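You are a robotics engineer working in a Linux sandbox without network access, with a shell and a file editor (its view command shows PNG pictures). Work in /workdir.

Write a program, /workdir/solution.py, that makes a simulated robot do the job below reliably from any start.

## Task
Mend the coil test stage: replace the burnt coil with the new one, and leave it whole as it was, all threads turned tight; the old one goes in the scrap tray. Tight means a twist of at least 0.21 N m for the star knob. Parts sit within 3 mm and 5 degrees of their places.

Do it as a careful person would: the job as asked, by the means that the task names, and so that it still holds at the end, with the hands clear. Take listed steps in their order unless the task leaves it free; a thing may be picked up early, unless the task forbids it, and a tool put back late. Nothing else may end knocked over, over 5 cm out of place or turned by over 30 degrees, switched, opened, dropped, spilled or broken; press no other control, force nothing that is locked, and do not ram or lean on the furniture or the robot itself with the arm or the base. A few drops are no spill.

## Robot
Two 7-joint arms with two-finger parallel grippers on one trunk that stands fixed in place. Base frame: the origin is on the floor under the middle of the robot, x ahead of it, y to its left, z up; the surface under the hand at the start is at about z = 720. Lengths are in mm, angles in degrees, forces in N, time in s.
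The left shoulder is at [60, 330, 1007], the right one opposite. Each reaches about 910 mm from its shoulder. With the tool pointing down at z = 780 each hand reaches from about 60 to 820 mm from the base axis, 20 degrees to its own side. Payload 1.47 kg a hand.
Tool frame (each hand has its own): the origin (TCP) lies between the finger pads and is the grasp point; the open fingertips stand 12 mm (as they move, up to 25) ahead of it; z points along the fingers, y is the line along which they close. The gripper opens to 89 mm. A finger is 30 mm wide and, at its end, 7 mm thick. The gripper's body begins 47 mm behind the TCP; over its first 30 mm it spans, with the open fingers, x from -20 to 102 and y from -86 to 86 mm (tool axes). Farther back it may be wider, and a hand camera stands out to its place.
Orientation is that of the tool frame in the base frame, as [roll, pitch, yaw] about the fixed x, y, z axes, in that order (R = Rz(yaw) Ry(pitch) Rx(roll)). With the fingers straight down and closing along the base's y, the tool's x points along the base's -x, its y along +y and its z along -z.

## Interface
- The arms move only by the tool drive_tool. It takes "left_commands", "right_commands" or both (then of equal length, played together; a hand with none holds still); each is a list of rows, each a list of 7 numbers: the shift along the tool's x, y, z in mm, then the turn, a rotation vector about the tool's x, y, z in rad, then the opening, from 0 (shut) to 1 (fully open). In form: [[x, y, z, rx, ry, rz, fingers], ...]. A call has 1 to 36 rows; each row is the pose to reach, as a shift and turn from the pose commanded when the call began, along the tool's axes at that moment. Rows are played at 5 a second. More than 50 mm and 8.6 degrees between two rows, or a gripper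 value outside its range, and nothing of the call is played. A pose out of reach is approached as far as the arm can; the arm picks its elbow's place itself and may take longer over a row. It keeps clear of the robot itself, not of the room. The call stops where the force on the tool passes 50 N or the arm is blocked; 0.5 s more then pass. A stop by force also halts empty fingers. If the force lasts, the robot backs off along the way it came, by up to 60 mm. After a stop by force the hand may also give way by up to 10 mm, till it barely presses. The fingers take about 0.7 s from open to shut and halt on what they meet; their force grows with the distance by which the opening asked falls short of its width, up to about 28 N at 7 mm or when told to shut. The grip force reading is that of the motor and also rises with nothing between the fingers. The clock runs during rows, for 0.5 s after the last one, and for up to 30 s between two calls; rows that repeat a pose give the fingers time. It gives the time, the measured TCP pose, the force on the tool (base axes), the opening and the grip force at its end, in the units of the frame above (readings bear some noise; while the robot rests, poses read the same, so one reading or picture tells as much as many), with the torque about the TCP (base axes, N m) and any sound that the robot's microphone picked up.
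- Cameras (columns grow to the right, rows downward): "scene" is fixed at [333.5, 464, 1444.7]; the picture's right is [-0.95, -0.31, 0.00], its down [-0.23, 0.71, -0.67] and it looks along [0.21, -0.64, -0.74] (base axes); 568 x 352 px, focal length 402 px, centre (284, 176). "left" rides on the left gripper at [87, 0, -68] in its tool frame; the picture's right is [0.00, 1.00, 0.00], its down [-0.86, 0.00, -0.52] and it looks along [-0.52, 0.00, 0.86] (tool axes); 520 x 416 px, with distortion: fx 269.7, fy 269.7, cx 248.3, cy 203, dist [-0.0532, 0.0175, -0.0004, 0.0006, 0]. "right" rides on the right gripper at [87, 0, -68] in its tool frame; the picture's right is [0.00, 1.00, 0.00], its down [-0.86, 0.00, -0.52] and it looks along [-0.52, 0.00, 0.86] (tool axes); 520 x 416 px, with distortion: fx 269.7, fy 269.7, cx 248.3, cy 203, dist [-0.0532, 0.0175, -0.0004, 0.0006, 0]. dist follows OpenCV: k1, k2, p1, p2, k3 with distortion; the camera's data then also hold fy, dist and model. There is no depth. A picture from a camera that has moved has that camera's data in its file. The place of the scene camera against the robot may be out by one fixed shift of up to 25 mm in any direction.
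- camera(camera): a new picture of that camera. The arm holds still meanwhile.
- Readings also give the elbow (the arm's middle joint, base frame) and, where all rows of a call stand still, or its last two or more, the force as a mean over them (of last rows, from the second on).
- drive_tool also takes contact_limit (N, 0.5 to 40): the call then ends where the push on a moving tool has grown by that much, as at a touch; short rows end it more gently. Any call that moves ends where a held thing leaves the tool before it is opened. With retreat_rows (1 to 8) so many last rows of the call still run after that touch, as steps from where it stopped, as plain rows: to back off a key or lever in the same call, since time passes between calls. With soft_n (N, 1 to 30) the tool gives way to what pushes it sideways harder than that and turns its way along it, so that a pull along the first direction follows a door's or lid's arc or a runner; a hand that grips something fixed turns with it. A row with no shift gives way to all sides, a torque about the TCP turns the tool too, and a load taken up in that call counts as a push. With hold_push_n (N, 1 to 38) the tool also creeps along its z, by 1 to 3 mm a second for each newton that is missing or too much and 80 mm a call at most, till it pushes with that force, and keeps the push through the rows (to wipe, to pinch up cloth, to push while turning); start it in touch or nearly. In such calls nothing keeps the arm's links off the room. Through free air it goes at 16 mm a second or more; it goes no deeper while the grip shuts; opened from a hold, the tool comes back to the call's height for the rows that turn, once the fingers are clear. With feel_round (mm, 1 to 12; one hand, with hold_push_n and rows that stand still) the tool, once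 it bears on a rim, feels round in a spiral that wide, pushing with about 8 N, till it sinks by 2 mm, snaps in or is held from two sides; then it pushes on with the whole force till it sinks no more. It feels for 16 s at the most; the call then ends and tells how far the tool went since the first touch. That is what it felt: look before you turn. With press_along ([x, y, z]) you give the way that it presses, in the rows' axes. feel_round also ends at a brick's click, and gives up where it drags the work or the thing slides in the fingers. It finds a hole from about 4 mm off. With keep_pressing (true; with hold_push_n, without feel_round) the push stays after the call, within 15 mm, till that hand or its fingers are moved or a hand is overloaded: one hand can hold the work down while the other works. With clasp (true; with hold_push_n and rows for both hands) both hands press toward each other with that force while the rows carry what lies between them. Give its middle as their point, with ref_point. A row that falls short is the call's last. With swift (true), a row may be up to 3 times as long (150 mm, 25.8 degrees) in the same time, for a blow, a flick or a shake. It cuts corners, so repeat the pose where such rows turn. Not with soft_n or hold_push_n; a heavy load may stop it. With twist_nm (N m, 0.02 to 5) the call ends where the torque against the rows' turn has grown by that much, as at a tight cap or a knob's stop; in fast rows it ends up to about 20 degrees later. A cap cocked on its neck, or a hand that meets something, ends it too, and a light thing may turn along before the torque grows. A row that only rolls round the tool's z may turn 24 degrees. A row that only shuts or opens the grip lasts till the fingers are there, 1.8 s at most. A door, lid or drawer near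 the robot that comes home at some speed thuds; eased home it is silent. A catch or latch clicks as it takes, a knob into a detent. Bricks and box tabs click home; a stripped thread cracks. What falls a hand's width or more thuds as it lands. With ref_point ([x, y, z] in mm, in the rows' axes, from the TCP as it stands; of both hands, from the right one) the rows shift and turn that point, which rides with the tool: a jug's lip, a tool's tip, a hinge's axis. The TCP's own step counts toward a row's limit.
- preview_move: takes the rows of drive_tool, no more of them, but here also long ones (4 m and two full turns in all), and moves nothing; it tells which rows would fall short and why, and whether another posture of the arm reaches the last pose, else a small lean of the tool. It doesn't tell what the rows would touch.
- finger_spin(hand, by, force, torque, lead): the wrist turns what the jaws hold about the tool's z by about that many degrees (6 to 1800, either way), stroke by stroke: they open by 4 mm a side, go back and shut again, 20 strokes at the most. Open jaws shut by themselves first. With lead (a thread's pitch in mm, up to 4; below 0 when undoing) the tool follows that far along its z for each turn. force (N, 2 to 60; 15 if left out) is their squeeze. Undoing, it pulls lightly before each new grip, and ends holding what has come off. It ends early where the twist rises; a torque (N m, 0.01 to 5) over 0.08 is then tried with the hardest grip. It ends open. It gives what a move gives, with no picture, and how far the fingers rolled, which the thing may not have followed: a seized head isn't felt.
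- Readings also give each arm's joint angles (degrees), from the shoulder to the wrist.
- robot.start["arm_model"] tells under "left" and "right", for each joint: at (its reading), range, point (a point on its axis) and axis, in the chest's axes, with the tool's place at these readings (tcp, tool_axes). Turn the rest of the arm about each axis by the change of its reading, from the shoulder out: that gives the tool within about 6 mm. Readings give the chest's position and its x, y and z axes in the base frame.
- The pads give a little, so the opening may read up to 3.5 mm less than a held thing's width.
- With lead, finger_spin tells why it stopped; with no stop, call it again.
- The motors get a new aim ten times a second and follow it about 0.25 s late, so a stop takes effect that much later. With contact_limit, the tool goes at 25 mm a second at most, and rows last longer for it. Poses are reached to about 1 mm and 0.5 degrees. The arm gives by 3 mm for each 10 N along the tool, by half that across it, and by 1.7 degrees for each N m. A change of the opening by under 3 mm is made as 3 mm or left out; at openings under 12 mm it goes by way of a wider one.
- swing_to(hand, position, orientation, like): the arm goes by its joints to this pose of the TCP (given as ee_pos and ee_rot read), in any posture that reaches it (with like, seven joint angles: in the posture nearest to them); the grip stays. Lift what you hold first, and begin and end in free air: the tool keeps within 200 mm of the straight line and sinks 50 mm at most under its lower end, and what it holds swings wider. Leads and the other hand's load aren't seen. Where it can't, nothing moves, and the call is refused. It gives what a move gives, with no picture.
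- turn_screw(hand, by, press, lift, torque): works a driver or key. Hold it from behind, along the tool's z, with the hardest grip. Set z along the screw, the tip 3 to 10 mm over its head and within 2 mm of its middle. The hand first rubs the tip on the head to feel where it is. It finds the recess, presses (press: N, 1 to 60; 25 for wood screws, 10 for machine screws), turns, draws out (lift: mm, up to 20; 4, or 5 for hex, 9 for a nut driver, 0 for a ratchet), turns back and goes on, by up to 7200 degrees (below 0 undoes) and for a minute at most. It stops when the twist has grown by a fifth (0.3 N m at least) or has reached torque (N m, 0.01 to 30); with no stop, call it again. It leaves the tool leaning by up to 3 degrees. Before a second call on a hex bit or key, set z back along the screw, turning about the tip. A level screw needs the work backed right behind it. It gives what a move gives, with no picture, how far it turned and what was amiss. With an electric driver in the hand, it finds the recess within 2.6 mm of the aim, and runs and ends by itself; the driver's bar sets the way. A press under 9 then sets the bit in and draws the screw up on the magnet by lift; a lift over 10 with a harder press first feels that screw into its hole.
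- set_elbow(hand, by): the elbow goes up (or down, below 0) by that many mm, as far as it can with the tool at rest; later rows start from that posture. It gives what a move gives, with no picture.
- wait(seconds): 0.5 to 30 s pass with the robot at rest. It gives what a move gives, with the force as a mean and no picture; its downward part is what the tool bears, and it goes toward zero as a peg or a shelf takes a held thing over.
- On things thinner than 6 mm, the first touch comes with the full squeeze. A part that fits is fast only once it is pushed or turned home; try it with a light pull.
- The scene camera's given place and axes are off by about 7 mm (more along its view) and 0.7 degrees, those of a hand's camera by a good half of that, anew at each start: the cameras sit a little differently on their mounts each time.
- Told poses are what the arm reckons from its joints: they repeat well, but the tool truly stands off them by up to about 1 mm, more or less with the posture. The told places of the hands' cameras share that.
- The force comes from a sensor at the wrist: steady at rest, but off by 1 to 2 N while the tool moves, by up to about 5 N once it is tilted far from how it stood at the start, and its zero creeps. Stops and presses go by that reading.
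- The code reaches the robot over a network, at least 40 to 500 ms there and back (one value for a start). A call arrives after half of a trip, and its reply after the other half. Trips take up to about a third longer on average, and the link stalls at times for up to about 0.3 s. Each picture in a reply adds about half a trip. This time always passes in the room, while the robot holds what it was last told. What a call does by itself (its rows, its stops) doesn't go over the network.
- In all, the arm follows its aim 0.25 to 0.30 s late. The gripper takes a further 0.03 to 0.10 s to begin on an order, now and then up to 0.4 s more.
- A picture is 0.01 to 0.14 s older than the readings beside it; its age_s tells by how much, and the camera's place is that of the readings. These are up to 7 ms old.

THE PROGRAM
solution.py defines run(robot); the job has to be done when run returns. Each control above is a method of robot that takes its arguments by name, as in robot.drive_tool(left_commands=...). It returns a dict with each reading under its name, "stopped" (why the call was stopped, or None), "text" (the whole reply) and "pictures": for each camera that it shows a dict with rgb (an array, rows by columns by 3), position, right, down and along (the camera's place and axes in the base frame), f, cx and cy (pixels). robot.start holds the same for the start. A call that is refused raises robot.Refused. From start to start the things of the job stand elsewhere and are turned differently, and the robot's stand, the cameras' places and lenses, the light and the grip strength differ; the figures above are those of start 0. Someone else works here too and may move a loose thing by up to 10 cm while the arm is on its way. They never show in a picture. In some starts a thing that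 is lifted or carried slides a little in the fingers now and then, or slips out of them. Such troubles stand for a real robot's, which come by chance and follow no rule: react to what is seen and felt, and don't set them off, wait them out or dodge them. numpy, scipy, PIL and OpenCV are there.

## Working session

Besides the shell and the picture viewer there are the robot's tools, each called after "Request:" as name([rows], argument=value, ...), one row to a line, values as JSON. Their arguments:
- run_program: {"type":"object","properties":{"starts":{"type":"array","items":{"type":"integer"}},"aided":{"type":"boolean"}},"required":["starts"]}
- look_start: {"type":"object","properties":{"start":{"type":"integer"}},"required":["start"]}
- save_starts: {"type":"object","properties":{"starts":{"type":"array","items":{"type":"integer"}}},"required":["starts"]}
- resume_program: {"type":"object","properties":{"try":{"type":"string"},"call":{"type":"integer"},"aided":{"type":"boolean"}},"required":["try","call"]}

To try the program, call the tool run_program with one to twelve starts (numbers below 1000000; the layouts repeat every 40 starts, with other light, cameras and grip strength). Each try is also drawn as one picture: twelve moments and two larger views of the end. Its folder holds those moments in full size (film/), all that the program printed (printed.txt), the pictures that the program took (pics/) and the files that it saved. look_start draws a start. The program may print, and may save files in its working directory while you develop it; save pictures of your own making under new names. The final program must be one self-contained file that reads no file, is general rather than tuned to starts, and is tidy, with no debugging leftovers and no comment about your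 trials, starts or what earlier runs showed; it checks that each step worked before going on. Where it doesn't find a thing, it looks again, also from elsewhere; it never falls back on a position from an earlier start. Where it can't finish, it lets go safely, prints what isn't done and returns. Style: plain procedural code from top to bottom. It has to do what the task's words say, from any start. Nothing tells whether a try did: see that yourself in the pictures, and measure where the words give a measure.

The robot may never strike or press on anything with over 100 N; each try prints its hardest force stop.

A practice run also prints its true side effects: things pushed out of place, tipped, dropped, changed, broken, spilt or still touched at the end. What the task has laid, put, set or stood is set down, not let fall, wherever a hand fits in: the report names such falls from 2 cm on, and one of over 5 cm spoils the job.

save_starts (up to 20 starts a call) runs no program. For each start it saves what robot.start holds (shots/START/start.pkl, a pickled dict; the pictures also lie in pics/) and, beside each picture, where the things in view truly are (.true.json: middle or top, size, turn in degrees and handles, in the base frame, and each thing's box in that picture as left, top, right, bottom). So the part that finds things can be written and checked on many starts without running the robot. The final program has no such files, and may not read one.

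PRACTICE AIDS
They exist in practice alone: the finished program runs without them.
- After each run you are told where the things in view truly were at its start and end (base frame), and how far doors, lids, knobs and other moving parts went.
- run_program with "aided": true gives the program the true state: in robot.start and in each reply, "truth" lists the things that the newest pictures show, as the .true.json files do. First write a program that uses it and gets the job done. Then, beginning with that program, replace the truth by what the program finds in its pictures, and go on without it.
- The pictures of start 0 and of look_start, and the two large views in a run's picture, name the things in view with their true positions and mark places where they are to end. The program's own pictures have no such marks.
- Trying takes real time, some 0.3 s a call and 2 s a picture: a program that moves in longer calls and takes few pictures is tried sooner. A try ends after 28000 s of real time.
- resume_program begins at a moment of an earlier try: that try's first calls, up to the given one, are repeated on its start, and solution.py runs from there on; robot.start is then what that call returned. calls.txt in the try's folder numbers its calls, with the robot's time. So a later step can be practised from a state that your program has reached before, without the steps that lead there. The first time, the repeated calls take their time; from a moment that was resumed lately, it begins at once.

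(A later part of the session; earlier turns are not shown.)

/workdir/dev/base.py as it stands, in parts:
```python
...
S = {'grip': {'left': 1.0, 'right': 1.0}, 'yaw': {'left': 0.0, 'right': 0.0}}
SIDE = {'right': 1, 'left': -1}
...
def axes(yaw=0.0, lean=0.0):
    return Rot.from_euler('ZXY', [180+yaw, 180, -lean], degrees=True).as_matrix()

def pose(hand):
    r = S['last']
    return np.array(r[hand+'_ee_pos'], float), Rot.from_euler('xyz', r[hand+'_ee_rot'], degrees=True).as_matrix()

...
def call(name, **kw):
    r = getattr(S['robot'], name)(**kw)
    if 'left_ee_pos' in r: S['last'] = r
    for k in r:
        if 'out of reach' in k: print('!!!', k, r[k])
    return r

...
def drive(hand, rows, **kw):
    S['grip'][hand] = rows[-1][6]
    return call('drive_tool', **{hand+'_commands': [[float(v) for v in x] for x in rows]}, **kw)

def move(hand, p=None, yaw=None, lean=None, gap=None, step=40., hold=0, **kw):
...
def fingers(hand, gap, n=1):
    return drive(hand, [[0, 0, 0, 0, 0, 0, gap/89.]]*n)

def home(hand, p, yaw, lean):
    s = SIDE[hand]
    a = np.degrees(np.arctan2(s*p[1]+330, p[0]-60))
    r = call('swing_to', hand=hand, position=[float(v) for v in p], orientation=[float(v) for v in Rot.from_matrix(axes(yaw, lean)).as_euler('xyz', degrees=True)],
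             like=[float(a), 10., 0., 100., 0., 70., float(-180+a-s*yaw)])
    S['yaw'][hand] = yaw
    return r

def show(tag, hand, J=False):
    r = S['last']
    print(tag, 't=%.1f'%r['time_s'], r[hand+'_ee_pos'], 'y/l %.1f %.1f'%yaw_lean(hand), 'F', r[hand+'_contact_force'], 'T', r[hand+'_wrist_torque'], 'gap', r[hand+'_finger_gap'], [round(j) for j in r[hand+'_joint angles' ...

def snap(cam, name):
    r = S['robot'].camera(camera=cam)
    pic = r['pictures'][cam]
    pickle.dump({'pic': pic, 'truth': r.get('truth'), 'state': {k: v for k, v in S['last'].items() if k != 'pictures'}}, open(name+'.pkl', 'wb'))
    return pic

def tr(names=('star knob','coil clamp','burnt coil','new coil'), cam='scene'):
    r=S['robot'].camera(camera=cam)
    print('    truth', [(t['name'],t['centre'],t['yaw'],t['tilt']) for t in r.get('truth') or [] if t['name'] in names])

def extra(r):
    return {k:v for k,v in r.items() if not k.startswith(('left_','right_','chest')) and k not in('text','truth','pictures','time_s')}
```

```bash
cd /workdir; cat > dev/e6.py <<'E'
def run(robot):
    t0=time.time()
    S['robot']=robot; S['last']=robot.start; S['yaw']['right']=-50; S['grip']['right']=0
    h='right'; c=(562,-100); z=831
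    n=10; dz=1.25*220/360; tot=0
    for k in range(8):
        fingers(h,0,2)
        r=drive(h,[[0,0,dz*i/n,0,0,np.radians(22*i),0] for i in range(1,n+1)],twist_nm=0.12); S['yaw'][h]-=220; show(f'st{k}',h)
        z-=dz; tot+=220
        drive(h,[[0,0,0,0,0,0,.5]]+[[0,0,0,0,0,-np.radians(22*i),0.5] for i in range(1,n+1)]); S['yaw'][h]+=220
        move(h,[c[0],c[1],z],-50,0)
    tr(('star knob',))
    for k in range(3):
        fingers(h,0,2)
        r=drive(h,[[0,0,0.02*i,0,0,np.radians(6*i),0] for i in range(1,36)],twist_nm=0.1); S['yaw'][h]=-160; show(f'slow{k}',h); print(extra(r))
        if r['stopped']: break
        drive(h,[[0,0,0,0,0,0,.5]]+[[0,0,0,0,0,-np.radians(21*i),0.5] for i in range(1,n+1)]); S['yaw'][h]=-50
        move(h,[c[0],c[1],824],-50,0)
    tr(('star knob',))
    for k in range(24):
        r=drive(h,[[0,0,0,0,0,np.radians(3),0]]*4); show(f'step{k}',h)
        if k%4==3: tr(('star knob',)); print(extra(r))
    print('real',time.time()-t0)
E
cat dev/base.py dev/e6.py > solution.py
```

```text
(no output)
```

Request:
resume_program(try="runs/009_start0", call=313, aided=true)

```text
start 0: the program ran to its end; ended at 711 s after 70 calls; force stops 0; side effects: cs knob0 is still touched; picture: runs/010_start0/film.png
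truly, at the start (base frame, mm): new coil middle [478.0, -278.0, 745.0], turned -180.0 degrees; coil clamp middle [615.0, -100.0, 799.0], turned -90.0 degrees; star knob middle [562.0, -100.0, 803.0], turned -90.0 degrees; star knob middle [668.0, -100.0, 803.0], turned -90.0 degrees; burnt coil middle [615.0, -100.0, 761.0], turned -90.0 degrees; scrap top [473.0, 105.0, 724.0], turned -60.0 degrees; terminal block middle [545.0, -515.0, 741.0], turned -90.0 degrees; scrap tray middle [473.0, 105.0, 735.0], turned -60.0 degrees; blue relay middle [615.0, -515.0, 744.0], turned -90.0 degrees; blue relay middle [545.0, -575.0, 744.0], turned 0.0 degrees; left parts holder middle [580.0, -545.0, 728.0], turned -90.0 degrees; yellow fuse middle [615.0, -575.0, 741.0], turned 0.0 degrees
truly, at the end (base frame, mm): new coil middle [615.0, -100.0, 761.0], turned -90.0 degrees; coil clamp middle [615.0, -100.0, 799.0], turned -90.0 degrees; star knob middle [562.0, -100.0, 803.0], turned 59.0 degrees; star knob middle [481.0, -61.0, 729.0], turned 179.0 degrees; burnt coil middle [474.0, 105.0, 749.0], turned -90.0 degrees; scrap top [473.0, 105.0, 724.0], turned -60.0 degrees; scrap tray middle [473.0, 105.0, 735.0], turned -60.0 degrees; leaflet middle [853.0, -115.0, 853.0], turned -97.0 degrees; red magnet middle [465.0, 450.0, 730.0], turned -90.0 degrees; blue magnet middle [480.0, 505.0, 730.0], turned -90.0 degrees; terminal block middle [545.0, -515.0, 741.0], turned -90.0 degrees; bearing bridge middle [475.0, 710.0, 727.0], turned -87.0 degrees
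ol's z of": [240.0, -180.0]}
step8 t=685.1 [561.4, -100.8, 823.4] y/l -124.3 0.0 F [-0.1, 0.1, -0.1] T [-0.12, 0.03, 0.32] gap 30.7  
step9 t=686.8 [561.3, -100.8, 823.2] y/l -127.5 0.1 F [0.0, 0.3, -0.2] T [-0.05, 0.08, 0.34] gap 30.7  
step10 t=688.4 [561.5, -100.9, 823.2] y/l -130.4 0.2 F [-2.3, 1.6, 0.0] T [-0.12, -0.06, 0.31] gap 30.7  
step11 t=690.0 [561.5, -100.9, 823.2] y/l -133.4 0.3 F [-2.1, 1.3, -0.1] T [0.06, 0.22, 0.15] gap 30.7  
    truth [('star knob', [562.0, -100.0, 803.0], 68.0, 0), ('star knob', [481.0, -61.0, 729.0], 179.0, 0)]
{'stopped': None, "right joints allow a turn about the tool's z of": [230.0, -190.0]}
step12 t=692.1 [561.9, -100.5, 823.2] y/l -136.6 0.3 F [-0.1, 3.3, -0.2] T [-0.07, -0.06, 0.23] gap 30.7  
step13 t=693.7 [561.3, -100.8, 823.3] y/l -139.7 0.3 F [-3.0, 2.3, 0.0] T [-0.05, 0.02, 0.24] gap 30.5  
step14 t=695.3 [561.1, -100.9, 823.2] y/l -142.8 0.5 F [-3.4, 2.0, -0.1] T [-0.1, -0.02, 0.18] gap 30.0  
step15 t=697.0 [560.8, -100.7, 823.2] y/l -145.7 0.1 F [-2.2, 3.0, 0.1] T [-0.12, -0.07, 0.19] gap 29.5  
    truth [('star knob', [562.0, -100.0, 803.0], 67.0, 0), ('star knob', [481.0, -61.0, 729.0], 179.0, 0)]
{'stopped': None, "right joints allow a turn about the tool's z of": [220.0, -200.0]}
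step16 t=699.0 [560.6, -100.9, 823.2] y/l -148.4 0.3 F [-3.8, 1.7, 0.1] T [-0.2, 0.04, 0.32] gap 29.5  
step17 t=700.7 [560.5, -100.8, 823.2] y/l -151.3 0.3 F [-3.3, 0.5, 0.0] T [0.09, 0.11, 0.4] gap 29.5  
step18 t=702.3 [560.6, -100.7, 823.2] y/l -154.1 0.7 F [-4.6, 0.8, 0.1] T [0.21, 0.03, 0.39] gap 29.5  
step19 t=703.9 [560.5, -100.6, 823.2] y/l -156.9 0.4 F [-2.8, 1.9, 0.1] T [0.06, 0.18, 0.55] gap 29.5  
    truth [('star knob', [562.0, -100.0, 803.0], 62.0, 0), ('star knob', [481.0, -61.0, 729.0], 179.0, 0)]
{'stopped': None, "right joints allow a turn about the tool's z of": [210.0, -210.0]}
step20 t=706.0 [560.2, -100.7, 823.3] y/l -160.0 0.5 F [-5.5, 1.0, 0.0] T [0.01, 0.2, 0.54] gap 30.0  
step21 t=707.6 [560.3, -100.5, 823.3] y/l -163.1 0.4 F [-4.2, 1.0, -0.2] T [0.03, 0.19, 0.34] gap 30.5  
step22 t=709.2 [560.8, -100.3, 823.2] y/l -166.4 0.4 F [-2.2, 2.4, 0.1] T [-0.2, 0.04, 0.34] gap 30.5  
step23 t=710.8 [560.9, -100.2, 823.2] y/l -169.2 0.7 F [-3.0, 2.4, -0.2] T [0.0, 0.07, 0.41] gap 30.7  
    truth [('star knob', [562.0, -100.0, 803.0], 59.0, 0), ('star knob', [481.0, -61.0, 729.0], 179.0, 0)]
{'stopped': None, "right joints allow a turn about the tool's z of": [200.0, -220.0]}
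real 114.77356147766113
```

```bash
cd /workdir; cat runs/010*/printed.txt | cut -c1-250; tail -1 runs/010*/calls.txt
```

```text
st0 t=580.6 [562.4, -99.2, 838.9] y/l -270.2 0.1 F [-0.7, 3.5, -0.6] T [0.08, -0.14, 0.05] gap 29.5  
st1 t=589.8 [562.5, -98.4, 829.4] y/l -270.5 0.3 F [-0.1, 3.5, -0.1] T [0.21, -0.2, 0.04] gap 30.0  
st2 t=598.6 [562.4, -99.1, 828.6] y/l -270.4 0.4 F [1.7, 3.4, 0.0] T [0.0, 0.02, 0.04] gap 30.5  
st3 t=608.1 [562.4, -99.9, 827.7] y/l -270.4 0.1 F [2.9, 0.4, 0.1] T [0.02, -0.19, 0.02] gap 30.7  
st4 t=616.8 [562.4, -100.2, 827.3] y/l -270.0 0.4 F [1.2, 0.8, 0.9] T [0.02, -0.19, 0.02] gap 30.7  
st5 t=626.3 [562.6, -99.7, 826.5] y/l -270.4 0.1 F [2.6, 1.4, 1.7] T [0.03, -0.15, 0.04] gap 30.7  
st6 t=635.4 [562.4, -100.2, 826.4] y/l -270.4 -0.0 F [0.6, -1.3, 1.1] T [0.01, 0.02, 0.04] gap 30.7  
st7 t=644.1 [562.6, -99.9, 824.9] y/l -270.3 0.2 F [0.3, 0.1, -0.1] T [-0.01, 0.06, 0.05] gap 30.5  
    truth [('star knob', [562.0, -100.0, 804.0], -10.0, 0), ('star knob', [481.0, -61.0, 729.0], 179.0, 0)]
slow0 t=660.1 [562.6, -99.4, 824.5] y/l -260.0 0.2 F [2.4, 4.0, -0.1] T [-0.04, 0.08, 0.04] gap 30.0  
{'stopped': None, "right joints allow a turn about the tool's z of": [110.0, -310.0]}
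slow1 t=669.1 [562.0, -101.1, 823.8] y/l -98.1 -0.0 F [0.2, 0.7, 0.2] T [-0.01, 0.03, -0.04] gap 30.5  stopped in row 10 (right hand): the torque grew by the amount asked; the commanded pose is
{'stopped': 'stopped in row 10 (right hand): the torque grew by the amount asked; the commanded pose is now the measured one', "right joints allow a turn about the tool's z of": [270.0, -150.0], 'stopped in row 10 (right hand)': 'the torque grew by t
    truth [('star knob', [562.0, -100.0, 803.0], 92.0, 0), ('star knob', [481.0, -61.0, 729.0], 179.0, 0)]
step0 t=671.2 [561.9, -101.1, 823.8] y/l -100.7 0.0 F [0.3, 0.2, -0.2] T [-0.04, 0.04, 0.08] gap 30.5  
step1 t=672.8 [561.9, -101.1, 823.8] y/l -103.7 -0.0 F [0.2, 0.1, -0.2] T [-0.03, 0.05, 0.09] gap 30.5  
step2 t=674.5 [561.8, -101.1, 823.8] y/l -106.7 -0.0 F [0.1, 0.2, -0.1] T [-0.03, 0.03, 0.15] gap 30.5  
step3 t=676.1 [561.7, -101.0, 823.7] y/l -109.6 0.0 F [0.7, 0.8, 0.0] T [-0.02, -0.08, 0.16] gap 30.5  
    truth [('star knob', [562.0, -100.0, 803.0], 80.0, 0), ('star knob', [481.0, -61.0, 729.0], 179.0, 0)]
{'stopped': None, "right joints allow a turn about the tool's z of": [260.0, -160.0]}
step4 t=678.2 [561.6, -101.0, 823.7] y/l -112.6 0.0 F [1.6, 0.9, -0.2] T [0.0, 0.04, 0.17] gap 30.5  
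step5 t=679.8 [561.6, -101.0, 823.7] y/l -115.3 -0.0 F [1.5, 1.0, -0.3] T [0.0, 0.02, 0.2] gap 30.5  
step6 t=681.4 [561.5, -100.9, 823.7] y/l -118.3 -0.0 F [-0.1, 0.2, 0.1] T [-0.12, -0.07, 0.29] gap 30.5  
step7 t=683.1 [561.4, -100.9, 823.7] y/l -121.3 -0.0 F [0.1, 0.1, 0.0] T [0.01, 0.04, 0.31] gap 30.5  
    truth [('star knob', [562.0, -100.0, 803.0], 69.0, 0), ('star knob', [481.0, -61.0, 729.0], 179.0, 0)]
{'stopped': None, "right joints allow a turn about the tool's z of": [240.0, -180.0]}
step8 t=685.1 [561.4, -100.8, 823.4] y/l -124.3 0.0 F [-0.1, 0.1, -0.1] T [-0.12, 0.03, 0.32] gap 30.7  
step9 t=686.8 [561.3, -100.8, 823.2] y/l -127.5 0.1 F [0.0, 0.3, -0.2] T [-0.05, 0.08, 0.34] gap 30.7  
step10 t=688.4 [561.5, -100.9, 823.2] y/l -130.4 0.2 F [-2.3, 1.6, 0.0] T [-0.12, -0.06, 0.31] gap 30.7  
step11 t=690.0 [561.5, -100.9, 823.2] y/l -133.4 0.3 F [-2.1, 1.3, -0.1] T [0.06, 0.22, 0.15] gap 30.7  
    truth [('star knob', [562.0, -100.0, 803.0], 68.0, 0), ('star knob', [481.0, -61.0, 729.0], 179.0, 0)]
{'stopped': None, "right joints allow a turn about the tool's z of": [230.0, -190.0]}
step12 t=692.1 [561.9, -100.5, 823.2] y/l -136.6 0.3 F [-0.1, 3.3, -0.2] T [-0.07, -0.06, 0.23] gap 30.7  
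step13 t=693.7 [561.3, -100.8, 823.3] y/l -139.7 0.3 F [-3.0, 2.3, 0.0] T [-0.05, 0.02, 0.24] gap 30.5  
step14 t=695.3 [561.1, -100.9, 823.2] y/l -142.8 0.5 F [-3.4, 2.0, -0.1] T [-0.1, -0.02, 0.18] gap 30.0  
step15 t=697.0 [560.8, -100.7, 823.2] y/l -145.7 0.1 F [-2.2, 3.0, 0.1] T [-0.12, -0.07, 0.19] gap 29.5  
    truth [('star knob', [562.0, -100.0, 803.0], 67.0, 0), ('star knob', [481.0, -61.0, 729.0], 179.0, 0)]
{'stopped': None, "right joints allow a turn about the tool's z of": [220.0, -200.0]}
step16 t=699.0 [560.6, -100.9, 823.2] y/l -148.4 0.3 F [-3.8, 1.7, 0.1] T [-0.2, 0.04, 0.32] gap 29.5  
step17 t=700.7 [560.5, -100.8, 823.2] y/l -151.3 0.3 F [-3.3, 0.5, 0.0] T [0.09, 0.11, 0.4] gap 29.5  
step18 t=702.3 [560.6, -100.7, 823.2] y/l -154.1 0.7 F [-4.6, 0.8, 0.1] T [0.21, 0.03, 0.39] gap 29.5  
step19 t=703.9 [560.5, -100.6, 823.2] y/l -156.9 0.4 F [-2.8, 1.9, 0.1] T [0.06, 0.18, 0.55] gap 29.5  
    truth [('star knob', [562.0, -100.0, 803.0], 62.0, 0), ('star knob', [481.0, -61.0, 729.0], 179.0, 0)]
{'stopped': None, "right joints allow a turn about the tool's z of": [210.0, -210.0]}
step20 t=706.0 [560.2, -100.7, 823.3] y/l -160.0 0.5 F [-5.5, 1.0, 0.0] T [0.01, 0.2, 0.54] gap 30.0  
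step21 t=707.6 [560.3, -100.5, 823.3] y/l -163.1 0.4 F [-4.2, 1.0, -0.2] T [0.03, 0.19, 0.34] gap 30.5  
step22 t=709.2 [560.8, -100.3, 823.2] y/l -166.4 0.4 F [-2.2, 2.4, 0.1] T [-0.2, 0.04, 0.34] gap 30.5  
step23 t=710.8 [560.9, -100.2, 823.2] y/l -169.2 0.7 F [-3.0, 2.4, -0.2] T [0.0, 0.07, 0.41] gap 30.7  
    truth [('star knob', [562.0, -100.0, 803.0], 59.0, 0), ('star knob', [481.0, -61.0, 729.0], 179.0, 0)]
{'stopped': None, "right joints allow a turn about the tool's z of": [200.0, -220.0]}
real 114.77356147766113
383 711.1 s camera
```

```bash
cd /workdir; sed -n 306,320p runs/010*/calls.txt; echo; sed -n 306,314p runs/009*/calls.txt; ls runs/010*/ runs/010*/film; wc -l runs/010*/calls.txt
```

```text
306 564.8 s drive_tool
307 568.0 s drive_tool
308 568.3 s camera
309 569.9 s drive_tool
310 571.4 s drive_tool
311 573.0 s drive_tool
312 576.2 s drive_tool
313 576.4 s camera
314 577.8 s drive_tool
315 580.6 s drive_tool
316 583.9 s drive_tool
317 584.9 s drive_tool
318 586.5 s drive_tool
319 589.8 s drive_tool
320 593.1 s drive_tool

306 567.8 s drive_tool
307 570.3 s drive_tool
308 570.6 s camera
309 572.1 s drive_tool
310 573.6 s drive_tool
311 575.2 s drive_tool
312 577.7 s drive_tool
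313 578.0 s camera
runs/010_start0/:
calls.txt
film
film.png
pics
printed.txt
solution.py

runs/010_start0/film:
00_370s.png
01_413s.png
02_460s.png
03_488s.png
04_547s.png
05_576s.png
06_641s.png
07_669s.png
08_683s.png
09_690s.png
10_704s.png
11_711s.png
383 runs/010_start0/calls.txt
```

```bash
cd /workdir; cat >> dev/base.py <<'E'

def shoulder(hand):
    return np.array([60., -330.*SIDE[hand], 1007.])

def spare(hand, p, yaw, lean):
    z = axes(yaw, lean)[:, 2]
    d = shoulder(hand) - (np.asarray(p, float) - 247*z)
    along = d @ z
    return 649 - np.hypot(np.linalg.norm(d - along*z) - 76, along)

def mid_yaw(hand, p):
    d = np.asarray(p[:2], float) - shoulder(hand)[:2]
    return np.degrees(np.arctan2(d[1], d[0])) - 180*SIDE[hand]

def in_reach(hand, p, yaw, lean, margin=18):
    p = np.array(p, float)
    d = (shoulder(hand) - p) * [1, 1, 0]
    while spare(hand, p, yaw, lean) < margin:
        p += 3*d/np.linalg.norm(d)
    return p

def truth(name, r=None):
    for t in (r or S['tr']) or []:
        if t['name'] == name: return t
E
python3 - <<'E'
s=open('/workdir/dev/base.py').read()
s=s.replace("    pic = r['pictures'][cam]\n","    pic = r['pictures'][cam]; S['tr'] = r.get('truth')\n")
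s=s.replace("        if 'out of reach' in k: print('!!!', k, r[k])","        if 'out of reach' in k or 'sound' in k or 'heard' in k: print('!!!', k, r[k])")
open('/workdir/dev/base.py','w').write(s)
E
cat > dev/e7.py <<'E'
def inhand(h,tag):
    snap(h,tag); t=truth('new coil'); p,R=pose(h)
    print(tag,'t=%.0f'%S['last']['time_s'],'gap',S['last'][h+'_finger_gap'], None if not t else ((R.T@(np.array(t['centre'])-p)).round(1),t['centre'],t['yaw'],t['tilt']), S['last']['stopped'] or '')

def run(robot):
    t0=time.time()
    S['robot']=robot; S['last']=robot.start
    c=np.array(truth('coil clamp',robot.start['truth'])['centre'])
    for h in ('left','right'):
        s=SIDE[h]
        try: home(h,[470,-220*s,1010],-12*s,0)
        except robot.Refused as e: print('REFUSED',h,e); return
        show('home',h,True)
    for h in ('left','right'):
        snap(h,f'survey_{h}')
    coil=truth('new coil')
    for h in ('left','right'):
        s=SIDE[h]
        if h=='left': move('right',[400,-400,1000])
        m=mid_yaw(h,c)
        for i,(dy,z,l) in enumerate(((85,880,-12),(0,900,-15),(0,850,0),(-85,880,-12))):
            yaw=m+dy*s if dy else -180*s
            move(h,in_reach(h,[c[0],c[1],z],yaw,l),yaw,l,hold=1); snap(h,f'cal_{h}{i}')
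        show('cal',h,True)
        if h=='left':
            t=truth('scrap tray') or truth('scrap tray',robot.start['truth'])
            if t:
                p=np.array(t['centre']); yaw=mid_yaw(h,p)
                move(h,[p[0],p[1],880],yaw,-12); snap(h,'tray')
            move(h,[400,400,1000],180,0)
    h='right'
    coil=coil or truth('new coil') or truth('new coil',robot.start['truth'])
    p=np.array(coil['centre']); m=mid_yaw(h,p)
    move(h,in_reach(h,[p[0],p[1],880],m,-12),m,-12); snap(h,'coil0')
    coil=truth('new coil') or coil; q=np.array(coil['centre'])
    if np.linalg.norm(q-p)>2: print('MOVED',p,q)
    p=q; yaw=m+(coil['yaw']+90-m+90)%180-90
    lean=0
    while spare(h,[p[0],p[1],830],yaw,lean)<18 and lean>-30: lean-=2
    z=axes(yaw,lean)[:,2]; g=p+[0,0,8]-23.4*z
    move(h,g+[0,0,45],yaw,lean,gap=66); snap(h,'coil1')
    q=np.array(truth('new coil')['centre'])
    if np.linalg.norm(q-p)>2: print('MOVED late',p,q); return
    move(h,g,step=15,hold=2); fingers(h,0,2); inhand(h,'h0')
    for k in range(2):
        move(h,g+[0,0,25],step=10); inhand(h,f'h{k}1')
        move(h,g+[0,0,90],step=20); inhand(h,f'h{k}2')
        move(h,in_reach(h,[c[0]-30,c[1]-40,866],-180,lean),-180,lean,step=25); inhand(h,f'h{k}3')
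        move(h,g+[0,0,90],yaw,lean,step=25); inhand(h,f'h{k}4')
        if S['last'][h+'_finger_gap']<30: break
        move(h,g+[0,0,12],step=20); move(h,g-[0,0,4],step=2,contact_limit=4)
        fingers(h,66,2); move(h,g,hold=1); fingers(h,0,2)
    fingers(h,66,2); move(h,g+[0,0,90]); snap(h,'end')
    print('real %.0f'%(time.time()-t0))
E
cat dev/base.py dev/e7.py > solution.py
```

```text
(no output)
```

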